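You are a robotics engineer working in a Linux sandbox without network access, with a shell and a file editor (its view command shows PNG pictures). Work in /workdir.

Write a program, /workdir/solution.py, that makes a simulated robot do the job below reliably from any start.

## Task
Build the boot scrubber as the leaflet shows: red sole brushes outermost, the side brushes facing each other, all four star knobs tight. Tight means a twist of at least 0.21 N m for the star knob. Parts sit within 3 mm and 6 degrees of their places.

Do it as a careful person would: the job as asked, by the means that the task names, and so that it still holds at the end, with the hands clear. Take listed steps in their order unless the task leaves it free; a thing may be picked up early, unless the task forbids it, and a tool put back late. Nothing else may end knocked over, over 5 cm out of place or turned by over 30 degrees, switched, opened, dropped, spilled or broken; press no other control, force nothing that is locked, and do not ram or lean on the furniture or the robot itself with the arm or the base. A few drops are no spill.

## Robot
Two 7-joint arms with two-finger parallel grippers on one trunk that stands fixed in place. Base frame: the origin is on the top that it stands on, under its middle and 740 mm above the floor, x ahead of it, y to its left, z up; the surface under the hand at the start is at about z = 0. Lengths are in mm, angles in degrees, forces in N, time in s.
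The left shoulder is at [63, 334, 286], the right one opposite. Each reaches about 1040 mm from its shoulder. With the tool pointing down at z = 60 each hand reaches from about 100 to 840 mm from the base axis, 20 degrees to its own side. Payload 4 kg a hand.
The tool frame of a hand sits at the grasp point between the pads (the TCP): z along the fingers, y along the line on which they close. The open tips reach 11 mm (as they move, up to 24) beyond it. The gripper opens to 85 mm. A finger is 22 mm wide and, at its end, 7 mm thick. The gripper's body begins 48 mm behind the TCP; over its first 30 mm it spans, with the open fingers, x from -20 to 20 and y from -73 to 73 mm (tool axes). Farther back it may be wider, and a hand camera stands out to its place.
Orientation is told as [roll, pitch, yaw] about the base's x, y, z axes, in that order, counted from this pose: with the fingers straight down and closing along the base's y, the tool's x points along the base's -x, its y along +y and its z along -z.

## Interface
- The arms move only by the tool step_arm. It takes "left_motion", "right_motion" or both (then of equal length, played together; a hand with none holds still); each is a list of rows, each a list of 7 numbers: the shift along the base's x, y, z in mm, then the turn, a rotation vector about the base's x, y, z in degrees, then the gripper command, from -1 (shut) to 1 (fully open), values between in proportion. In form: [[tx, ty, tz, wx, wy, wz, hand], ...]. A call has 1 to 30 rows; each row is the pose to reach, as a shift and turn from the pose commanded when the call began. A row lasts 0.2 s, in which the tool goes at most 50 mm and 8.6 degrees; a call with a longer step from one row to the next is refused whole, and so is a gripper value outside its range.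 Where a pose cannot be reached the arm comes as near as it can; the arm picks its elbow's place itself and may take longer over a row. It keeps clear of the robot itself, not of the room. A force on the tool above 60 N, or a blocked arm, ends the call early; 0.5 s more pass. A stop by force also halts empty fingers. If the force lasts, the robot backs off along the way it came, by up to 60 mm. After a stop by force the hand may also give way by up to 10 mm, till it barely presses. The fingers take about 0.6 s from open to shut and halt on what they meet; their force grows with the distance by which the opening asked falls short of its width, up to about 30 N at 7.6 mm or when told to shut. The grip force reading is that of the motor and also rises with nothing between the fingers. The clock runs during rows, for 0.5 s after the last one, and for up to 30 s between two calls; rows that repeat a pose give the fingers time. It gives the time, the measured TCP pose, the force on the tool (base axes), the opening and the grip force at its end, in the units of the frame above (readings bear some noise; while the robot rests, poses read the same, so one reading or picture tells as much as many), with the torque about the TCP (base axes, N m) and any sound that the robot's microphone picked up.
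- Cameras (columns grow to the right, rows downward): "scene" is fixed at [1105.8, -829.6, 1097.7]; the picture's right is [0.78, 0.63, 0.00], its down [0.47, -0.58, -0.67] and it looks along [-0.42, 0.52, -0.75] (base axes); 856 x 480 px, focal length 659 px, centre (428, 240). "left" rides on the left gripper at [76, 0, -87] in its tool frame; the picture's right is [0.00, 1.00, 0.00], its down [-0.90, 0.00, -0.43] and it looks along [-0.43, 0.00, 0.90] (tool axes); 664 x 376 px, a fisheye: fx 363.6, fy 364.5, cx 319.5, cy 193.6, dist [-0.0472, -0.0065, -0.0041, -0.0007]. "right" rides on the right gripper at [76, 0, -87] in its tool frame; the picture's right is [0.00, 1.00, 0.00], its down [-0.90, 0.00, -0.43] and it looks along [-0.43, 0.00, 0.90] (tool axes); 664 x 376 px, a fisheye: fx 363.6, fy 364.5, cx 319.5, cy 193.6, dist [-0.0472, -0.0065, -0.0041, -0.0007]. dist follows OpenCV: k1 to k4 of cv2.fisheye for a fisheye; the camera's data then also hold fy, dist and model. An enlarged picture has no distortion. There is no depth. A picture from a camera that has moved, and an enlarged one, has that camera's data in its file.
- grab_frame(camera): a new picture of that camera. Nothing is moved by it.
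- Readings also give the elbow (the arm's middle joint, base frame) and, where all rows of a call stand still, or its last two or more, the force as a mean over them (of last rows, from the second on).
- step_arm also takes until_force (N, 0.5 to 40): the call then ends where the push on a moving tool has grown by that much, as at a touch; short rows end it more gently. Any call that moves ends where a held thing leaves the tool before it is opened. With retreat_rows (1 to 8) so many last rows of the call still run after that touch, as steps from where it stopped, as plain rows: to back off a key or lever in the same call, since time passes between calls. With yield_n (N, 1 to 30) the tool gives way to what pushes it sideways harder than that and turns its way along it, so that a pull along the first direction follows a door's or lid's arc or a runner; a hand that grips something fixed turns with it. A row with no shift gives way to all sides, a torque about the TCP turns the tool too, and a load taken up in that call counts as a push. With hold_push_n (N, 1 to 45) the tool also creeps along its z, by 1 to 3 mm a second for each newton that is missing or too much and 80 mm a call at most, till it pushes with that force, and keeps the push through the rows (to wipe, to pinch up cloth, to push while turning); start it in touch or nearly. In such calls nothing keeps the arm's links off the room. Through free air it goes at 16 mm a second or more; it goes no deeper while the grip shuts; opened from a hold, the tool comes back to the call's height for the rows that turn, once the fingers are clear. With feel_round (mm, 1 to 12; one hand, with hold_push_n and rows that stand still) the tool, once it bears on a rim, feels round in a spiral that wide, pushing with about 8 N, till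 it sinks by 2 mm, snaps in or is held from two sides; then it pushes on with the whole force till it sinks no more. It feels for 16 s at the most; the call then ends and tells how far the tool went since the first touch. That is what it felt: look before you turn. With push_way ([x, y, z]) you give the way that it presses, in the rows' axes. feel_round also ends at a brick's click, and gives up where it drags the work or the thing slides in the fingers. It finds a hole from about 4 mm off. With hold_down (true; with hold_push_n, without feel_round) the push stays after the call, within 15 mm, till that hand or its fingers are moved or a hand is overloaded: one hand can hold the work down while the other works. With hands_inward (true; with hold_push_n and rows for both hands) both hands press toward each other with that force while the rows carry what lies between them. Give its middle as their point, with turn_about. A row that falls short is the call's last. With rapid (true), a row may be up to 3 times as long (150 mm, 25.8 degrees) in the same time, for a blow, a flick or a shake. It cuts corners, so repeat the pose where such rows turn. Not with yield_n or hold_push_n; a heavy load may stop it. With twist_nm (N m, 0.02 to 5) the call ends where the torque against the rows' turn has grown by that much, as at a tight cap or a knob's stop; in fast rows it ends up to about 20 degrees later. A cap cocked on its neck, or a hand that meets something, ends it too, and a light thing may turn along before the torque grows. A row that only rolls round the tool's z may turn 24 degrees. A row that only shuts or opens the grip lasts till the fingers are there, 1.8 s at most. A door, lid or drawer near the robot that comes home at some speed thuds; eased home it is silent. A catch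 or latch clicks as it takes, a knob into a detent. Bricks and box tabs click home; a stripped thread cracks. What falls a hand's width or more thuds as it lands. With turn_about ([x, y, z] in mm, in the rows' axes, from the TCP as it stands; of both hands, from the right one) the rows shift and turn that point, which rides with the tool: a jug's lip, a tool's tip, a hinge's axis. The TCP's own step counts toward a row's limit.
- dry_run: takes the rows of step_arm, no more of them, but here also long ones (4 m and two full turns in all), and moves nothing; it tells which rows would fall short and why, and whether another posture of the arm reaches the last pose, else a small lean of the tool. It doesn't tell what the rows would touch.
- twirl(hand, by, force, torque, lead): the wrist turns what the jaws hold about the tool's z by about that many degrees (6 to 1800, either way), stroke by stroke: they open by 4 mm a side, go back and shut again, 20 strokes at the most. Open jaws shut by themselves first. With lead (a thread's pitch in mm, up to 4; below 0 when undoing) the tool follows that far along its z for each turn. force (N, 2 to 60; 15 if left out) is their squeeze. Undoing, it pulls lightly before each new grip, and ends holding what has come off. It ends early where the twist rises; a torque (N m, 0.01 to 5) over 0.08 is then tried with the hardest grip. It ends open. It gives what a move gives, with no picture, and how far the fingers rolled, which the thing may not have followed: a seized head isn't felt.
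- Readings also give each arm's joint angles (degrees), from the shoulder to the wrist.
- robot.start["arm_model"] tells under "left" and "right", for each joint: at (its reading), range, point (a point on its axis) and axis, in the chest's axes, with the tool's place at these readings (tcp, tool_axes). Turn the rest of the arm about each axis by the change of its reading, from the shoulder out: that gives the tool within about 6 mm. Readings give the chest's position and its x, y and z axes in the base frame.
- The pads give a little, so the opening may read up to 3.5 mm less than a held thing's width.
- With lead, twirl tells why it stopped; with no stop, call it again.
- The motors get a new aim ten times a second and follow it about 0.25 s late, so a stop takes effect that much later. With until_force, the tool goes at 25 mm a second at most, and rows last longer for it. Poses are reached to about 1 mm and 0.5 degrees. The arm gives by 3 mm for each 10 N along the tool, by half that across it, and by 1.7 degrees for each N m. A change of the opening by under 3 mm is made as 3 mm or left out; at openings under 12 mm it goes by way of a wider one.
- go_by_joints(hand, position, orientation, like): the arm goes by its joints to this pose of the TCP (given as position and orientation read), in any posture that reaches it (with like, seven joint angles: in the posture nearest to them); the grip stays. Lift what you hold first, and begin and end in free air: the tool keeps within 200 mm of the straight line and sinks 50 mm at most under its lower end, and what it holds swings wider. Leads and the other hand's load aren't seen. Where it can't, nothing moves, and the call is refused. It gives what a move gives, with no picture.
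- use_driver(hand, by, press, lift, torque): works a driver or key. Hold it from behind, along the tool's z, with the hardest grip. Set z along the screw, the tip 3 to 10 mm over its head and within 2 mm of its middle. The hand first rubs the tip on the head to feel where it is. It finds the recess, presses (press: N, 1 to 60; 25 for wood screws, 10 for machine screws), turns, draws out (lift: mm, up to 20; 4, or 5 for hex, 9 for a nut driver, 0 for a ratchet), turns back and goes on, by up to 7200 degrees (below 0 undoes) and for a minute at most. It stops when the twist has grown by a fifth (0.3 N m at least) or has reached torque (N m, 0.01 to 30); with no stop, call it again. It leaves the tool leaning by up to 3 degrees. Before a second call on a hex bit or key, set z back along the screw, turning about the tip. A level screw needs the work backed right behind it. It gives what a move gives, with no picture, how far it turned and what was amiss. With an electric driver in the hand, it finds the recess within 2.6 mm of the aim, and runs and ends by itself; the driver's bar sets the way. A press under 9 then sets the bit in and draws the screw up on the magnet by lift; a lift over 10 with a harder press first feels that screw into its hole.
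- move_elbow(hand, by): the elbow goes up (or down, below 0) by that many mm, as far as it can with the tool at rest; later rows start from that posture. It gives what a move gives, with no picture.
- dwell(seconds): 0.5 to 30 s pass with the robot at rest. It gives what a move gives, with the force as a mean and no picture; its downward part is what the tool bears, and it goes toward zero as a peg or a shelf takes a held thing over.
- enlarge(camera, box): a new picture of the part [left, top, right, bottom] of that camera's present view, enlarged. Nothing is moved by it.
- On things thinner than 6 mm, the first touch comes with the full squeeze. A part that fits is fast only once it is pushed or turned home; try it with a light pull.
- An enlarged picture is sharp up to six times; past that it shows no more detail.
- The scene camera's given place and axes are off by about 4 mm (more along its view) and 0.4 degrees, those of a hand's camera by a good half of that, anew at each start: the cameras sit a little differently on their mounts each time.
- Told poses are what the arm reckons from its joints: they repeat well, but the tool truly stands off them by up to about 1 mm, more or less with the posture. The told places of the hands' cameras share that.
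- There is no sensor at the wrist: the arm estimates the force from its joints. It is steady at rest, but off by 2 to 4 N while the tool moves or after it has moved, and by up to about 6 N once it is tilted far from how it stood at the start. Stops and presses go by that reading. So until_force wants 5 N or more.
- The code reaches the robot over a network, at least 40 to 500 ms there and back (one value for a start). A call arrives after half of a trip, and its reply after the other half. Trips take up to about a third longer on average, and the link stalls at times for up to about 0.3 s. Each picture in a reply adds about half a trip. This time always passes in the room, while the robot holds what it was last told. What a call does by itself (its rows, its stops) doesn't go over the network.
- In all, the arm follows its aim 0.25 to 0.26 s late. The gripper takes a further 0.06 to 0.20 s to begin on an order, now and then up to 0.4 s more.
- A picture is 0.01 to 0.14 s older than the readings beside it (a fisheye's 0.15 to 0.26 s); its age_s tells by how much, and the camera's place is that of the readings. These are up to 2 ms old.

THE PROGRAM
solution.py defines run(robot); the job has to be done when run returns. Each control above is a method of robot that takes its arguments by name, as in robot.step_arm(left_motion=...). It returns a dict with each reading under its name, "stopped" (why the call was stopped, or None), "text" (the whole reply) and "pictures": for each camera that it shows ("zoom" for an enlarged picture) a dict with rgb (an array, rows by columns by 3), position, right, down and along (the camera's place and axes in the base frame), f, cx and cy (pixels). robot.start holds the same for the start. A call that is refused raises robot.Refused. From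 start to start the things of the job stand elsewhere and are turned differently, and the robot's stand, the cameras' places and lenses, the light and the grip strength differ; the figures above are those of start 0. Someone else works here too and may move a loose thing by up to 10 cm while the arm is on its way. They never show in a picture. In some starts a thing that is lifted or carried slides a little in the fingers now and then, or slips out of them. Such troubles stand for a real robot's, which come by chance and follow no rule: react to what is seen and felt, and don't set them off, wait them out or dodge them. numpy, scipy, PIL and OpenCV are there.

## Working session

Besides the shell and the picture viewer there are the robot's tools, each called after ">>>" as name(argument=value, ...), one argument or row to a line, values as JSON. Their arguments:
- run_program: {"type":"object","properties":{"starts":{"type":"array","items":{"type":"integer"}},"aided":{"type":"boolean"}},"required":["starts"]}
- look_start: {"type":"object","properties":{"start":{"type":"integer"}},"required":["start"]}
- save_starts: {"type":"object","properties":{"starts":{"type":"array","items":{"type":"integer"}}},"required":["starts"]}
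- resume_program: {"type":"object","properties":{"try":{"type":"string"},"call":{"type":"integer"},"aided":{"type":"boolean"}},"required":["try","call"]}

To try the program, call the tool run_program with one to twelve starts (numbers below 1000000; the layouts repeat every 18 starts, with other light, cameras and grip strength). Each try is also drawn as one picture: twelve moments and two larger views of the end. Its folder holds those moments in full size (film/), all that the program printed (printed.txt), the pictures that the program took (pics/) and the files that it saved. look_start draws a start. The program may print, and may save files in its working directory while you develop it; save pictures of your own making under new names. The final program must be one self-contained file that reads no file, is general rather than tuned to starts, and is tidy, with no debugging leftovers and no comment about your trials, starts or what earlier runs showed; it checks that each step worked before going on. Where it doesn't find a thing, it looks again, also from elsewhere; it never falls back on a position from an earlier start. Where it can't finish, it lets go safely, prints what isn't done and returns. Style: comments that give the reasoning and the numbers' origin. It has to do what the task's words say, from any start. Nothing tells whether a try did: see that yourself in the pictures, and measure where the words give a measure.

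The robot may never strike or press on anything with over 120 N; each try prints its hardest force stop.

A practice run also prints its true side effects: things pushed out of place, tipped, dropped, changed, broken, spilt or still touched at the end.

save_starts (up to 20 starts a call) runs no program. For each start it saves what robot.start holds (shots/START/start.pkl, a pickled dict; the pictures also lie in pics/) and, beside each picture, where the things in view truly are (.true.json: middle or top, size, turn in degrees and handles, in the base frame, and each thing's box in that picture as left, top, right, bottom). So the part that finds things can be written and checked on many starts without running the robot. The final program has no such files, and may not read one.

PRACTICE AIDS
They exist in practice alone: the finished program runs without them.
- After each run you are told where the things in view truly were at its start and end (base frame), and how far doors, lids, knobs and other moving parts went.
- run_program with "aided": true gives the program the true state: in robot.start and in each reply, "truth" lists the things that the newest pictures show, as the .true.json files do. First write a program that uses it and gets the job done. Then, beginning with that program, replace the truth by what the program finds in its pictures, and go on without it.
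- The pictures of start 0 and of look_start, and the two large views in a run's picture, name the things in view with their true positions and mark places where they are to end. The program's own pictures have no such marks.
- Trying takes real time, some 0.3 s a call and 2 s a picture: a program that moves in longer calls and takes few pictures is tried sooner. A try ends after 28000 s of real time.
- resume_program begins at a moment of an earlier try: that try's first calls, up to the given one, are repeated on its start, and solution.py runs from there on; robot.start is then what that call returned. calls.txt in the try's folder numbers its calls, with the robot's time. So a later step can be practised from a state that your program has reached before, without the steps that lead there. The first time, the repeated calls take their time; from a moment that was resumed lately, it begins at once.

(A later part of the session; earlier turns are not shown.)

View /workdir/pics/a.png

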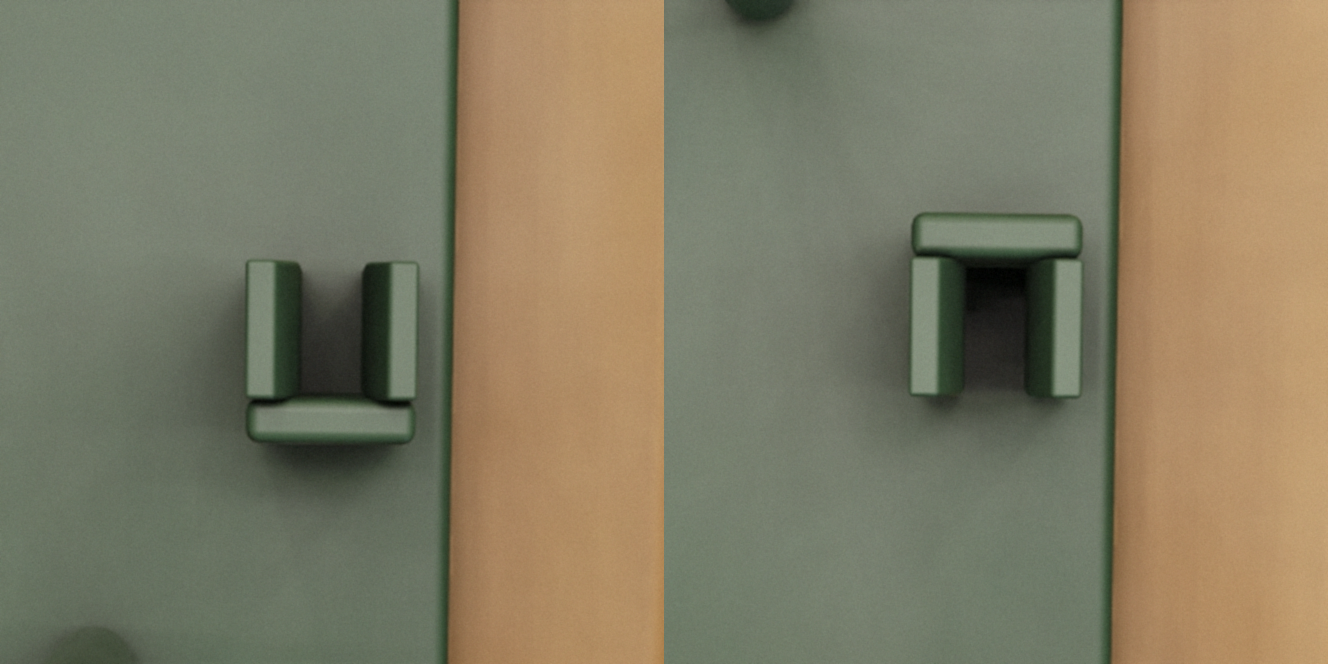

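```bash
cd /workdir && cat > dev/t11.py <<'EOF'
import re,numpy as np,sys
np.set_printoptions(precision=2,suppress=True,linewidth=170)
for s in ('3','2'):
    L=open(f'runs/006_start{s}/log.txt').read().split('\n');d=np.zeros(6);last=None;rows=[];prev=None
    for l in L:
        m=re.match(r'\s+(\d+) (step_|go_by) r t \S+ <(\S+) (\S+) (\S+) ',l)
        if m: 
            p=np.array(m.groups()[2:],float);n=int(m[1]);stop='stopped' in l
            if last is not None and not moved: d[:3]+=last-prev
            prev,last,moved=last,p,False;mine=True
            if m[2]=='go_by': d[:]=0
        elif re.match(r'\s+\d+ (step_|go_by) l',l): mine=False
        elif 'err' in l[:14] and mine:
            e=np.array(re.findall(r'-?\d+\.\d*',l),float);moved=True
            if stop: break
            d+=e
            if prev is not None: rows.append(np.r_[n,np.linalg.norm(last-prev),e,d])
    R=np.array(rows)[2:];print(s,len(R),'err',R[:,2:8].std(0),'cum',R[:,8:].mean(0),R[:,8:].std(0))
    sm=R[R[:,1]<12];print(' small',sm[:,2:8].std(0),sm[:,8:].std(0))
    if s=='3': print(R[8:36][:,[0,1,2,3,4,8,9,10,11,12,13]])
EOF
python3 dev/t11.py; grep -h -o '"stopped in.*' runs/006_start3/log.txt | head -2
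```

```text
3 74 err [0.37 0.4  0.63 0.16 0.16 0.16] cum [-30.38 -89.91 -79.73   0.44  -0.58   0.37] [0.29 0.31 0.57 0.15 0.3  0.17]
 small [0.38 0.26 0.69 0.19 0.18 0.19] [0.29 0.29 0.77 0.18 0.27 0.17]
[[ 38.    29.1    0.1   -0.1   -0.9  -30.2  -90.22 -80.13   0.39  -1.06   0.18]
 [ 39.   323.23  -0.28   0.27   0.2  -30.48 -89.95 -79.93   0.49  -0.79   0.15]
 [ 41.   145.2    0.32  -0.16  -0.52 -30.16 -90.11 -80.45   0.46  -0.7    0.53]
 [ 43.     9.01  -0.5    0.24   0.74 -30.66 -89.87 -79.71   0.24  -0.97   0.48]
 [ 44.     4.97   0.3   -0.06  -0.16 -30.36 -89.93 -79.87   0.32  -0.88   0.4 ]
 [ 45.     9.9    0.1   -0.26  -0.06 -30.26 -90.19 -79.93   0.4   -0.79   0.32]
 [ 47.     1.64  -0.05   0.57   1.49 -30.31 -89.62 -78.44   0.49  -0.79   0.19]
 [ 50.   125.9   -0.2    0.4    0.4  -30.71 -89.32 -79.54   0.49  -0.79   0.19]
 [ 51.    74.61  -0.24  -0.82  -0.4  -30.95 -90.14 -79.94   0.59  -0.79   0.33]
 [ 53.   346.52   0.59  -0.3    0.27 -30.36 -90.44 -79.67   0.49  -0.88   0.24]
 [ 55.    64.77  -0.15   1.04   0.19 -30.51 -89.4  -79.48   0.39  -0.79   0.18]
 [ 56.    54.02  -0.15  -0.56  -0.81 -30.66 -89.96 -80.29   0.29  -0.7    0.12]
 [ 59.    30.7    0.1    0.5    0.7  -30.36 -89.46 -79.39   0.29  -0.61   0.06]
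 [ 60.   335.6   -0.07   0.22  -0.61 -30.43 -89.24 -80.     0.59  -0.7    0.11]
 [ 62.   126.55  -0.25  -0.85   0.02 -30.68 -90.09 -79.98   0.59  -0.8    0.28]
 [ 64.     9.04   0.61   0.44   0.29 -30.07 -89.65 -79.69   0.48  -0.9    0.45]
 [ 65.     4.78  -0.49  -0.26  -0.31 -30.56 -89.91 -80.     0.37  -1.     0.62]
 [ 66.     9.42  -0.09   0.14   0.29 -30.65 -89.77 -79.71   0.55  -0.73   0.24]
 [ 68.     1.8    0.44   0.21   1.25 -30.21 -89.56 -78.46   0.49  -0.64   0.46]
 [ 71.   122.5    0.1   -0.2   -0.2  -30.31 -90.26 -79.96   0.49  -0.64   0.46]
 [ 72.    36.07   0.25   0.79  -0.5  -30.06 -89.47 -80.46   0.29  -0.55   0.2 ]
 [ 74.   340.32  -0.44  -0.03   0.31 -30.5  -89.5  -80.15   0.39  -0.82   0.54]
 [ 76.    64.14   0.23  -0.08  -0.01 -30.27 -89.58 -80.16   0.59  -0.91   0.51]
 [ 77.    52.9   -0.37   0.22   0.09 -30.64 -89.36 -80.07   0.39  -0.72   0.41]
 [ 80.    30.3   -0.    -0.5    0.3  -30.54 -89.96 -79.67   0.39  -0.72   0.41]
 [ 81.   329.2    0.6    0.15   0.04 -29.94 -89.81 -79.63   0.59  -0.72   0.26]
 [ 83.   130.76   0.1   -0.04  -0.46 -29.84 -89.85 -80.09   0.73  -0.72   0.23]
 [ 85.     9.11  -0.39  -0.1   -0.2  -30.23 -89.95 -80.29   0.53  -0.72   0.15]]
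2 64 err [0.42 0.37 0.82 0.19 0.18 0.19] cum [-29.58 -90.3  -78.55   0.13  -1.42   0.33] [0.34 0.37 0.97 0.18 0.23 0.25]
 small [0.4  0.35 1.18 0.22 0.22 0.19] [0.38 0.47 1.61 0.24 0.19 0.28]
"stopped in row 4 (right hand): the force on the tool changed by as much as was asked; the commanded pose now lies on the row's line, as far along as the tool got"]
```

```bash
cd /workdir && ls && cat build.sh && wc -l src/*.py dev/*.py && cat src/a_model.py
```

```text
build.sh
dev
dv.py
kin.py
m.py
mont.py
pics
runs
shots
solution.py
src
start0
v.py
#!/bin/sh
# usage: build.sh [extra dev files]
cd /workdir && cat src/*.py "$@" > solution.py && python3 -c "import solution" && rm -rf __pycache__ && wc -l solution.py
  209 src/a_model.py
  243 src/b_vision.py
  126 src/c_arm.py
  266 src/d_job.py
   53 dev/ba.py
   72 dev/debug.py
   20 dev/exp1.py
   31 dev/exp2.py
   48 dev/lib0.py
   34 dev/ms.py
   39 dev/off.py
   12 dev/t1.py
   11 dev/t10.py
   20 dev/t11.py
   11 dev/t2.py
   27 dev/t3.py
   12 dev/t4.py
   13 dev/t5.py
    5 dev/t6.py
   16 dev/t7.py
   12 dev/t8.py
   18 dev/t9.py
 1298 total
"""Builds the boot scrubber in the order of its leaflet.

Steps: four sole brushes on the pins (red outermost), two scrapers in their slots, then on the
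studs two clamp bars, four sleeves, two side brushes (bristles inward) and four star knobs.

Every part goes through the same round: find it, measure it from close by, take it, measure how
it lies in the fingers, measure the plate, lower it by feel, let go, and look whether it sits.
The fits leave about 1.5 mm, so each hand camera is first calibrated on the plate.

Units: mm, degrees, N. A pose is a 4 x 4 matrix. A part's own frame has its origin in the middle
of its underside, x along its length and z up.
"""
from dataclasses import dataclass, replace

import cv2
import numpy as np
from scipy.spatial.transform import Rotation


class Trouble(Exception):
    """A step didn't work; the message says what was seen or felt."""


# ---------------------------------------------------------------------------------- poses

def pose(x=0.0, y=0.0, z=0.0, yaw=0.0, pitch=0.0, roll=0.0):
    T = np.eye(4)
    T[:3, :3] = Rotation.from_euler('xyz', [roll, pitch, yaw], degrees=True).as_matrix()
    T[:3, 3] = x, y, z
    return T


def motion(step):
    """The pose for a shift (3 numbers) and a rotation vector (3 numbers)."""
    T = np.eye(4)
    T[:3, :3] = Rotation.from_rotvec(step[3:6], degrees=True).as_matrix()
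    T[:3, 3] = step[:3]
    return T


def steps_of(T):
    """The inverse of motion()."""
    return np.r_[T[:3, 3], Rotation.from_matrix(T[:3, :3]).as_rotvec(degrees=True)]


def inv(T):
    return np.linalg.inv(T)


def apply(T, points):
    return np.asarray(points, float) @ T[:3, :3].T + T[:3, 3]


def raised(T, dz):
    return pose(z=dz) @ T


def heading(T):
    """The turn about the vertical, read from the y axis, which a lean leaves level."""
    return np.degrees(np.arctan2(-T[0, 1], T[1, 1])) % 360


def wrapped(angle, period=360):
    return (angle + period / 2) % period - period / 2


def slant(T):
    return np.degrees(np.arccos(min(1.0, abs(T[2, 2]))))


# ---------------------------------------------------------------------------------- the robot

DOWN = np.diag([-1.0, 1.0, -1.0, 1.0])  # the tool's axes at orientation [0, 0, 0]
LEAN = 25.5  # a hand camera looks this far off the tool's z; leant so, it looks straight down
FULL_OPEN = 85.0
CARRY = 162.0


def tool(x, y, z, yaw, lean=0.0):
    """A tool pose. At yaw 180 the camera is on the far side; a lean lifts the camera."""
    return pose(x, y, z, yaw, lean) @ DOWN


def tip_reach(opening):
    """How far the tips pass the TCP: they swing on 57 mm links, from 11 mm (open) to 24 mm."""
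    return np.sqrt(57.0 ** 2 - ((opening - 12.4) / 2) ** 2) - 33.0


def finger_boxes(opening):
    """Boxes (low, high corner; tool frame) round the fingers, their links and the palm."""
    tip, half = tip_reach(opening), opening / 2
    boxes = [([-40, -40, -150], [40, 40, -48])]
    for side in (-1, 1):
        for x, y_in, y_out, z in ((13, half - 1, half + 15, tip + 2), (21, half - 6, 78, tip - 36)):
            ys = sorted([side * y_in, side * y_out])
            boxes.append(([-x, ys[0], -60], [x, ys[1], z]))
    return boxes


# ---------------------------------------------------------------------------------- the parts
# An edge model has one row for each point: place (3), outward normal (3), sign, weight. Sign 1
# means brighter inside the outline, -1 darker, 0 either. All sizes were measured in enlarged
# pictures of the parts.

def circle(x, y, z, radius, sign, weight=1.0, count=20):
    a = np.arange(count) * 2 * np.pi / count
    return np.array([[x + radius * c, y + radius * s, z, c, s, 0, sign, weight]
                     for c, s in zip(np.cos(a), np.sin(a))])


def line(start, end, z, sign, weight=1.0, spacing=4.0):
    """Points along an edge that has the outside on its right."""
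    start, way = np.array(start, float), np.subtract(end, start)
    length = np.linalg.norm(way)
    count = max(2, round(length / spacing))
    return np.array([[*(start + way * (k + 0.5) / count), z, way[1] / length, -way[0] / length, 0,
                      sign, weight] for k in range(count)])


def rectangle(length, width, z, sign, weight=1.0, spacing=4.0, end_spacing=2.0):
    a, b = length / 2, width / 2
    return np.vstack([line((-a, -b), (a, -b), z, sign, weight, spacing),
                      line((a, b), (-a, b), z, sign, weight, spacing),
                      line((a, 1 - b), (a, b - 1), z, sign, weight, end_spacing),
                      line((-a, b - 1), (-a, 1 - b), z, sign, weight, end_spacing)])


def star(tip, notch, z, sign):
    """The outline of the knob's seven lobes."""
    corners = [(r * np.cos(k * np.pi / 7), r * np.sin(k * np.pi / 7))
               for k, r in enumerate([tip, notch] * 7 + [tip])]
    return np.vstack([line(a, b, z, sign, spacing=2.0) for a, b in zip(corners, corners[1:])])


def bar(length, width, z, hole_x, hole_radius):
    return np.vstack([rectangle(length, width, z, 1),
                      circle(-hole_x, 0, z, hole_radius, -1), circle(hole_x, 0, z, hole_radius, -1)])


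@dataclass(eq=False)
class Kind:
    name: str
    edges: np.ndarray
    low: tuple           # corners of the box round it
    high: tuple
    period: float        # it looks the same after this turn; 0 if at any turn
    tips: float          # how far over its underside the finger tips end
    offset: float = 0.0  # the pads take it this far toward the camera's end, to show that end
    rest: float = 5.0    # height of its underside where it waits: the tray's floor is 5 mm thick
    leans: tuple = (LEAN, 33.0, 15.0, 40.0)  # the others serve where the first is out of reach
    quality: float = 0.7  # this share of its outline must lie on edges

    @property
    def top(self):
        """The height of the face whose edges are measured."""
        return float(np.median(self.edges[:, 2]))

    @property
    def width(self):
        return self.high[1] - self.low[1]

    @property
    def round(self):
        return self.period < 90


SOLE_EDGES = bar(209.7, 27.7, 14, 93, 3.8)
RED = Kind('red sole brush', SOLE_EDGES, (-105, -14, 0), (105, 14, 38), 180, tips=2.5, offset=14)
BLACK = replace(RED, name='black sole brush')
SCRAPER = Kind('scraper bar', rectangle(129.6, 4.6, 44, 1, end_spacing=0.4),
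               (-65, -2.5, 0), (65, 2.5, 44), 180, tips=18, offset=5)
CLAMP = Kind('clamp bar', bar(225.4, 23.4, 8, 100, 5.1), (-113, -12, 0), (113, 12, 8), 180,
             tips=-4, offset=16, rest=13)
SLEEVE = Kind('spacer sleeve', np.vstack([circle(0, 0, 30, 9.9, 0, count=36),
                                          circle(0, 0, 30, 4.5, -1)]),
              (-10, -10, 0), (10, 10, 30), 0, tips=9, offset=3)
SIDE = Kind('side brush', bar(225.7, 29.7, 36, 100, 4.9), (-113, -15, 0), (113, 49, 36), 360,
            tips=9, offset=22)
KNOB = Kind('star knob', np.vstack([star(14.5, 12.2, 18, 0), star(16, 13.4, 17, 0)]),
            (-16, -16, 0), (16, 16, 18), 360 / 7, tips=4, leans=(0.0,), quality=0.45)

# The plate's frame lies on the table, with x along the rows of pins.
PIN_TOP, SLOT_TOP, STUD_TOP, BRISTLE_TOP = 19.0, 30.0, 105.0, 46.0
STUDS = [(x, y) for y in (93, -93) for x in (100, -100)]
PIN_EDGES = np.vstack([circle(x, y, PIN_TOP, 2.2, 1, count=12)
                       for x in (-69, -23, 23, 69) for y in (-93, 93)])
STUD_EDGES = np.vstack([circle(x, y, STUD_TOP, 3.05, 1) for x, y in STUDS])
PLATE = Kind('plate', rectangle(270, 240, 7.7, -1, spacing=10, end_spacing=10),
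             (-135, -120, 0), (135, 120, 8), 180, tips=0, rest=0.0, quality=0.45)


@dataclass(eq=False)
class Seat:
    kind: Kind
    pose: np.ndarray     # in the plate's frame
    entry: float         # height of the underside at which it meets its pins, slots or studs
    release: float = 0.0  # the fingers let go this far over the seat


# The leaflet's steps. Each height is the one before plus that part's thickness. The fingers must
# stay over the sole bristles, so clamp bars and sleeves slide the last bit down their studs.
SEATS = (
    [Seat(kind, pose(x, 0, 8, 90), PIN_TOP)
     for kind, x in ((RED, 69), (BLACK, 23), (BLACK, -23), (RED, -69))]
    + [Seat(SCRAPER, pose(x, 0, 8, 90), SLOT_TOP) for x in (123, -123)]
    + [Seat(CLAMP, pose(0, y, 22), STUD_TOP, BRISTLE_TOP + 2 - CLAMP.tips - 22) for y in (-93, 93)]
    + [Seat(SLEEVE, pose(x, y, 30), STUD_TOP, BRISTLE_TOP + 2 - SLEEVE.tips - 30) for x, y in STUDS]
    + [Seat(SIDE, pose(0, y, 60, yaw), STUD_TOP) for y, yaw in ((-93, 0), (93, 180))]
    + [Seat(KNOB, pose(x, y, 96), STUD_TOP) for x, y in STUDS])
```

```bash
cd /workdir && cat src/b_vision.py
```

```text
# ---------------------------------------------------------------------------------- seeing

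def told_camera(shot):
    T = np.eye(4)
    T[:3] = np.c_[shot['right'], shot['down'], shot['along'], shot['position']]
    return motion(steps_of(T))  # squares the rounded axes


class Picture:
    """An undistorted picture with its camera's pose and the boxes that block its view."""

    def __init__(self, shot, correction=np.eye(4), blocks=()):
        self.told = told_camera(shot)
        self.camera = self.told @ correction
        self.f, self.centre = shot['f'], np.array([shot['cx'], shot['cy']]) - 0.5
        self.image = cv2.GaussianBlur(shot['rgb'].astype(np.float32), (0, 0), 0.7)
        self.blocks = list(blocks)

    def project(self, points, camera=None):
        q = apply(inv(self.camera if camera is None else camera), points)
        return q[..., :2] / np.maximum(q[..., 2:], 1.0) * self.f + self.centre

    def on_level(self, pixels, z):
        """Where the rays through these pixels meet the height z."""
        flat = (np.asarray(pixels, float) - self.centre) / self.f
        rays = np.c_[flat, np.ones(len(flat))] @ self.camera[:3, :3].T
        return self.camera[:3, 3] + rays * (z - self.camera[2, 3]) / np.minimum(rays[:, 2:], -0.2)

    def sample(self, pixels):
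        pixels = pixels.astype(np.float32)
        return cv2.remap(self.image, pixels[..., 0], pixels[..., 1], cv2.INTER_LINEAR,
                         borderMode=cv2.BORDER_REPLICATE)

    def shows(self, points):
        pixels = self.project(points)
        seen = np.all((pixels > 4) & (pixels < np.array(self.image.shape[1::-1]) - 5), axis=-1)
        for T, low, high in self.blocks:
            eye = apply(inv(T), self.camera[:3, 3])
            way = apply(inv(T), points) - eye + 1e-9
            a, b = (low - eye) / way, (high - eye) / way
            enter, leave = np.minimum(a, b).max(-1), np.maximum(a, b).min(-1)
            seen &= ~((enter < leave) & (enter < 1) & (leave > 0))
        return seen

    def patch(self, T, xs, ys, z):
        """The colours (one row each) on a grid in the frame T, as far as it is in view."""
        grid = np.stack(np.meshgrid(np.linspace(*xs, 40), np.linspace(*ys, 9), [z]), -1)
        points = apply(T, grid[:, :, 0])
        return self.sample(self.project(points))[self.shows(points)]


def edge_hits(picture, T, edges, reach):
    """For each model point in view, the best edge within reach (mm) across the outline.

    Returns the model's rows, the pixels found, the normals in the picture and the weights.
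    """
    points = apply(T, edges[:, :3])
    seen = picture.shows(points)
    edges, points = edges[seen], points[seen]
    if not len(edges):
        return edges, np.zeros((0, 2)), np.zeros((0, 2)), np.zeros(0)
    at = picture.project(points)
    along = picture.project(points + np.cross([0, 0, 1], edges[:, 3:6]) @ T[:3, :3].T) - at
    out = picture.project(points + edges[:, 3:6] @ T[:3, :3].T) - at
    normal = along[:, ::-1] * [1, -1] / np.linalg.norm(along, axis=1)[:, None]
    normal *= np.sign(np.sum(normal * out, 1))[:, None]
    span = max(2.5, reach * np.median(np.linalg.norm(along, axis=1)))
    offsets = np.arange(-np.ceil(span) - 1, np.ceil(span) + 1.1, 0.5)
    profile = picture.sample(at[:, None] + offsets[:, None] * normal[:, None])
    change = profile[:, :-4] - profile[:, 4:]  # inside less outside, 2 pixels apart
    offsets = offsets[2:-2]
    strength = np.linalg.norm(change, axis=2)
    strength[edges[:, 6:7] * change[..., 0] < 0] = 0  # red tells wood and steel from tray and plate
    peak = np.zeros_like(strength, bool)
    peak[:, 1:-1] = (strength[:, 1:-1] >= strength[:, :-2]) & (strength[:, 1:-1] > strength[:, 2:])
    # The root and the window keep a strong edge nearby from outbidding a fair one at the place.
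    k = np.argmax(peak * np.sqrt(strength) * np.exp(-(offsets / span) ** 2), 1)
    k, rows = k.clip(1, len(offsets) - 2), np.arange(len(edges))
    before, best, after = (strength[rows, k + d] for d in (-1, 0, 1))
    shift = offsets[k] + (0.25 * (after - before) / (2 * best - before - after + 1e-6)).clip(-1, 1)
    contrast = best / (profile[rows, k + 2].max(1) + 30)
    weight = edges[:, 7] * peak[rows, k] * np.clip((contrast - 0.04) / 0.08, 0, 1)
    return edges, at + shift[:, None] * normal, normal, weight


def misses(picture, T, hits, camera=None):
    edges, found, normal, _ = hits
    return np.sum((picture.project(apply(T, edges[:, :3]), camera) - found) * normal, 1)


def solve(residuals, x, spread, weight, scale):
    """Gauss-Newton on pixel residuals; those beyond scale fade, and x is held to 0 by spread."""
    for _ in range(4):
        r = residuals(x)
        J = np.array([(residuals(x + 0.01 * unit) - r) / 0.01 for unit in np.eye(len(x))]).T
        w = weight / (1 + (r / scale) ** 2) ** 2
        prior = 1 / np.square(spread)
        x = x - np.linalg.solve(J.T @ (J * w[:, None]) + np.diag(prior), J.T @ (w * r) + prior * x)
    return x


def agreement(picture, T, edges):
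    """The share of the model's points in view that lie on an edge, and the share in view.

    A bar's long sides still match when it is shifted along them, so its ends and holes are
    counted apart, and the lower share holds.
    """
    hits = rows, _, _, weight = edge_hits(picture, T, edges, 0.6)
    size = picture.f / np.linalg.norm(T[:3, 3] - picture.camera[:3, 3])  # pixels for each mm
    good = weight * (np.abs(misses(picture, T, hits)) < max(0.9, 0.35 * size))
    ends = np.abs(rows[:, 4]) < 1
    if ends.sum() < 5:
        return 0.0, 0.0
    return min(good.sum() / rows[:, 7].sum(), good[ends].sum() / rows[ends, 7].sum()), \
        len(rows) / len(edges)


def fit(picture, guess, edges, spread, reach=4.0):
    """Moves the model onto the picture's edges; spread tells how sure the guess is, by axis."""
    x = np.zeros(6)
    size = picture.f / np.linalg.norm(guess[:3, 3] - picture.camera[:3, 3])
    for span in (reach, 0.6 * reach, 0.3 * reach, 0.8, 0.6):
        hits = edge_hits(picture, guess @ motion(x), edges, span)
        x = solve(lambda x: misses(picture, guess @ motion(x), hits), x, spread, hits[3],
                  max(0.8, 0.7 * span * size))
    return guess @ motion(x)


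def matches(picture, kind, z, count):
    """Rough poses for a part with its underside at z: where its outline best meets the edges
    of the picture, redrawn as a plan of that height."""
    cell = 1.0 if kind.high[0] < 20 else 2.0 if kind is PLATE else 1.5
    h, w = picture.image.shape[:2]
    corners = picture.on_level([(0, 0), (w, 0), (0, h), (w, h)], z + kind.top)[:, :2]
    low = np.maximum(corners.min(0), [100, -800])  # the top within the arms' reach
    high = np.minimum(corners.max(0), [950, 800])
    xs, ys = (np.arange(a, b, cell) for a, b in zip(low, high))
    plan = np.stack(np.meshgrid(xs, ys, [z + kind.top], indexing='ij'), -1)[:, :, 0]
    image = cv2.GaussianBlur(picture.sample(picture.project(plan)), (0, 0), 0.7)
    slope = (np.gradient(image, axis=0) + 1j * np.gradient(image, axis=1)) \
        / (image.max(2, keepdims=True) + 30) * picture.shows(plan)[..., None]
    signed = slope[..., 0] / np.hypot(np.abs(slope[..., 0]), 0.04)
    unsigned = np.sum(slope ** 2, 2) / (np.sum(np.abs(slope) ** 2, 2) + 0.04 ** 2)
    shape = [cv2.getOptimalDFTSize(n + int(kind.high[0] / cell)) for n in signed.shape]
    spectra = [np.fft.fft2(a.astype(np.complex64), shape) for a in (signed, unsigned)]
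    # In a bar's plan its long sides count least: any two parallel lines would match them.
    weight = np.where((np.abs(kind.edges[:, 4]) == 1) & (kind is not PLATE), 0.5, 1.0)
    turn = np.degrees(2.5 * cell / kind.high[0])  # the step that moves its ends by 2.5 cells
    best, best_yaw = np.full(signed.shape, -np.inf), np.zeros(signed.shape)
    for yaw in np.arange(0, min(kind.period, 180) or 1, min(turn, 10)):
        R = pose(yaw=yaw)[:2, :2]
        i, j = np.round(kind.edges[:, :2] @ R.T / cell).astype(int).T
        normal = (kind.edges[:, 3:5] @ R.T) @ [1, 1j]
        sign, total = kind.edges[:, 6], 0
        for spectrum, values in zip(spectra, (-sign * normal, (sign == 0) * normal ** 2)):
            if np.any(values):
                template = np.zeros(shape, np.complex64)
                np.add.at(template, (i, j), values * weight)
                total = total + spectrum * np.conj(np.fft.fft2(template))
        score = np.fft.ifft2(total).real[:len(xs), :len(ys)]
        best_yaw[score > best] = yaw
        best = np.maximum(best, score)
    found = []
    for _ in range(count):
        i, j = np.unravel_index(np.argmax(best), best.shape)
        found.append(pose(xs[i], ys[j], z, best_yaw[i, j]))
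        offset = (plan[..., :2] - [xs[i], ys[j]]) @ found[-1][:2, :2]
        best[(np.abs(offset[..., 0]) < max(15, 0.5 * kind.high[0])) & (np.abs(offset[..., 1]) < 15)] = -np.inf
    return found


def looks_like(picture, kind, T):
    """Whether the colours on a fitted outline are those of the part. Ratios count most, since
    exposure and tint vary."""
    def colour(xs, ys, z=kind.top, statistic=np.median):
        colours = picture.patch(T, xs, ys, z)
        return statistic(colours, 0) + 1 if len(colours) > 20 else np.full(3, np.nan)

    half_x, half_y = 0.6 * kind.high[0], -0.6 * kind.low[1]
    r, g, b = colour((-half_x, half_x), (-half_y, half_y))
    if kind is PLATE:
        return g > 0.98 * r and g > 1.08 * b
    if kind in (RED, BLACK):
        r, g, b = colour((-60, 60), (-7, 7), 28, np.mean)
        wood = np.nanmax([colour((80, 87), (-10, 10)), colour((-87, -80), (-10, 10)), [1] * 3], 0)
        is_red = r / g > 1.3 * wood[0] / wood[1]
        return wood[0] > 1.25 * wood[2] and g < 0.6 * wood[1] and is_red == (kind is RED)
    if kind is SIDE:
        return r > 1.35 * b
    if kind is SCRAPER:  # a bright strip on its own, unlike the leaflet's margin
        beside = max(colour((-50, 50), ys)[2] for ys in ((5, 9), (-9, -5)))
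        return r < 1.35 * b and not beside > 0.8 * b
    if kind is CLAMP:
        return 0.8 * b < r < 1.35 * b and g > 100
    grain = colour((-half_x, half_x), (-half_y, half_y), statistic=np.std)[0]  # bristles have much
    return max(r, g, b) < 150 and 0.7 * b < r < 1.4 * b and (kind is SLEEVE or grain < 0.2 * r)


def bristles_to_plus_y(picture, T):
    """Turns a side brush's frame so that its bristles, the streaky side, point to +y."""
    def streaks(side):
        points = apply(T, [[[x, side * y, 30] for x in np.arange(-60, 60, 0.5)] for y in (24, 32, 40)])
        change = np.abs(np.diff(picture.sample(picture.project(points))[..., 0]))
        seen = picture.shows(points)[:, 1:]
        return np.median(change[seen]) if seen.sum() > 50 else 0.0
    return T if streaks(1) > streaks(-1) else T @ pose(yaw=180)


def detect(picture, kind, levels=None):
    """The poses of all parts of this kind in the picture, the clearest first."""
    loose = (10, 10, 8, 0.1, 0.1, 5) if kind.high[0] > 20 else (10, 10, 2, 0.1, 0.1, 10)
    found = []
    for z in levels or [kind.rest]:
        for guess in matches(picture, kind, z, 3 if kind is PLATE else 10):
            T = fit(picture, guess, kind.edges, loose, 4.0 if kind.high[0] > 20 else 2.0)
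            quality, share = agreement(picture, T, kind.edges)
            if share > 0.5 and quality > kind.quality and looks_like(picture, kind, T):
                found.append((quality, bristles_to_plus_y(picture, T) if kind is SIDE else T))
    kept = []
    for quality, T in sorted(found, key=lambda pair: -pair[0]):
        if all(np.linalg.norm(T[:2, 3] - other[:2, 3]) > 18 for other in kept):
            kept.append(T)
    return kept


def fit_plate(picture, guess, marks, spread):
    """Fits the rim, which is found from far off, then the pins and studs, which are exact."""
    T = fit(picture, guess, PLATE.edges, spread, 8.0)
    return fit(picture, T, np.vstack([marks, PLATE.edges * [1, 1, 1, 1, 1, 1, 1, 0.05]]), spread, 2.5)


def calibrated(views, plate):
    """The error of a camera's mount, and the plate's pose, that explain all these views."""
    def residuals(x):
        return np.concatenate([misses(picture, plate @ pose(*x[6:8], 0, x[8]), hits,
                                      picture.told @ motion(x[:6])) for picture, hits in views])
    weight = np.concatenate([hits[3] for _, hits in views])
    x = np.zeros(9)
    for scale in (30.0, 5.0, 1.0):
        x = solve(residuals, x, (3, 3, 5, 0.4, 0.4, 0.4, 30, 30, 5), weight, scale)
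    return motion(x[:6]), plate @ pose(*x[6:8], 0, x[8]), np.median(np.abs(residuals(x)))
```

```bash
cd /workdir && cat src/c_arm.py
```

```text
# ---------------------------------------------------------------------------------- moving

class Arm:
    """One arm with its gripper and its camera."""

    def __init__(self, robot, name, readings):
        self.robot, self.name, self.readings = robot, name, readings
        self.side = 1 if name == 'left' else -1
        self.shoulder = np.array([60.0, 330.0 * self.side, 286.0])
        self.home = tool(420, 470 * self.side, 300, 180)
        self.mount = inv(self.pose) @ told_camera(robot.start['pictures'][name])
        self.correction = np.eye(4)  # from the camera's told pose to its true one
        self.command = 1.0

    @property
    def pose(self):
        roll, pitch, yaw = self.readings[self.name + '_orientation']
        return pose(*self.readings[self.name + '_position'], yaw, pitch, roll) @ DOWN

    @property
    def opening(self):
        return self.readings[self.name + '_width']

    def call(self, control, **arguments):
        try:
            reply = getattr(self.robot, control)(**arguments)
        except self.robot.Refused as refusal:
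            raise Trouble(f'{control} was refused: {refusal}')
        self.readings.update(reply)
        return reply

    def bearing(self, T):
        """The direction from the shoulder to T."""
        return np.degrees(np.arctan2(*(T[1::-1, 3] - self.shoulder[1::-1])))

    def stretch(self, T):
        """The distance from the shoulder to the wrist, which is 309.5 mm behind the TCP."""
        return np.linalg.norm(apply(T, [0, 0, -309.5]) - self.shoulder)

    def reaches(self, T):
        """The links (421 and 314 mm) and the elbow's range bound the stretch; the last joint's
        range of 175 degrees either way bounds the heading."""
        return 265 < self.stretch(T) < 724 and abs(heading(T) - 180 - self.bearing(T)) < 160

    def within_reach(self, T):
        """T, shifted on its level toward or away from the shoulder as far as needed."""
        way = pose(yaw=self.bearing(T))[:2, 0]
        for _ in range(100):
            if 290 < self.stretch(T) < 710:
                break
            T = pose(*way * (5 if self.stretch(T) < 500 else -5)) @ T
        return T

    def unfold(self):
        """Swings the hand from its start, next to the last joint's limit, to mid range."""
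        self.move(pose(450, 380 * self.side, 380) @ pose(*-self.pose[:3, 3]) @ self.pose)
        elbow_up = [-20.0, 40.0, 0.0, 85.0, 0.0, 50.0, 20.0]
        self.call('go_by_joints', hand=self.name, position=self.home[:3, 3].tolist(),
                  orientation=[0, 0, 180], like=elbow_up)

    def move(self, *goals, stride=40.0, rest=1, **options):
        """Goes straight to each goal in turn. Returns why it was stopped, or None."""
        path = [self.pose]
        for goal in goals:
            path += between(path[-1], goal, stride)
        path += path[-1:] * rest
        for first in range(0, len(path) - 1, 21):  # 21 rows turn by less than half a turn
            start, *poses = path[first:first + 22]
            rows = [[*(T[:3, 3] - start[:3, 3]), *steps_of(T @ inv(start))[3:], self.command]
                    for T in poses]
            stopped = self.call('step_arm', **{self.name + '_motion': np.round(rows, 3).tolist()},
                                **options)['stopped']
            if stopped:
                return stopped
        return None

    def go(self, *goals, **options):
        """A move through free air, which has to arrive."""
        stopped = self.move(*goals, **options)
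        short = np.linalg.norm(self.pose[:3, 3] - goals[-1][:3, 3])
        if stopped or short > 5:
            raise Trouble(f'the {self.name} hand ended {short:.0f} mm short ({stopped})')

    def travel(self, goal, **options):
        """Up, across and down. With the TCP at CARRY, a held part's underside clears the studs."""
        lifted = [raised(T, max(0.0, CARRY - T[2, 3])) for T in (self.pose, goal)]
        self.go(*lifted, goal, **options)

    def park(self):
        if np.linalg.norm(self.pose[:3, 3] - self.home[:3, 3]) > 10:
            self.travel(self.home, rest=0)

    def set_opening(self, opening):
        """Sets the opening that the next move asks for."""
        self.command = float(np.clip(2 * opening / FULL_OPEN - 1, -1, 1))

    def grip(self, opening):
        self.set_opening(opening)
        self.call('step_arm', **{self.name + '_motion': [[0, 0, 0, 0, 0, 0, self.command]] * 2})

    def aimed_at(self, point, distance, like):
        """The tool pose, turned as like, whose camera has the point straight ahead."""
        camera = like @ self.mount
        return self.within_reach(pose(*(point - apply(camera, [0, 0, distance]))) @ like)

    def look(self):
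        """The middle of the fisheye's view, 67 degrees square, without distortion."""
        shot = self.call('enlarge', camera=self.name, box=[132, 0, 508, 376])['pictures']['zoom']
        return Picture(shot, self.correction, [(self.pose, *box) for box in finger_boxes(self.opening)])


def between(start, goal, stride):
    """Poses on the straight way, at most stride and 8 degrees apart. Large turns about the
    vertical keep away from heading 0, which is out of the last joint's range."""
    turn = heading(goal) - heading(start)
    if abs(wrapped(turn)) < 30:
        turn = wrapped(turn)
    shift = goal[:3, 3] - start[:3, 3]
    rest = steps_of(inv(pose(yaw=turn) @ start) @ goal) * [0, 0, 0, 1, 1, 1]
    count = int(np.ceil(max(np.linalg.norm(shift) / stride, (abs(turn) + np.linalg.norm(rest)) / 8) - 0.001))
    poses = [pose(yaw=turn * k / count) @ start @ motion(rest * k / count) for k in range(1, count + 1)]
    for k, T in enumerate(poses, 1):
        T[:3, 3] = start[:3, 3] + shift * k / count
    return poses
```

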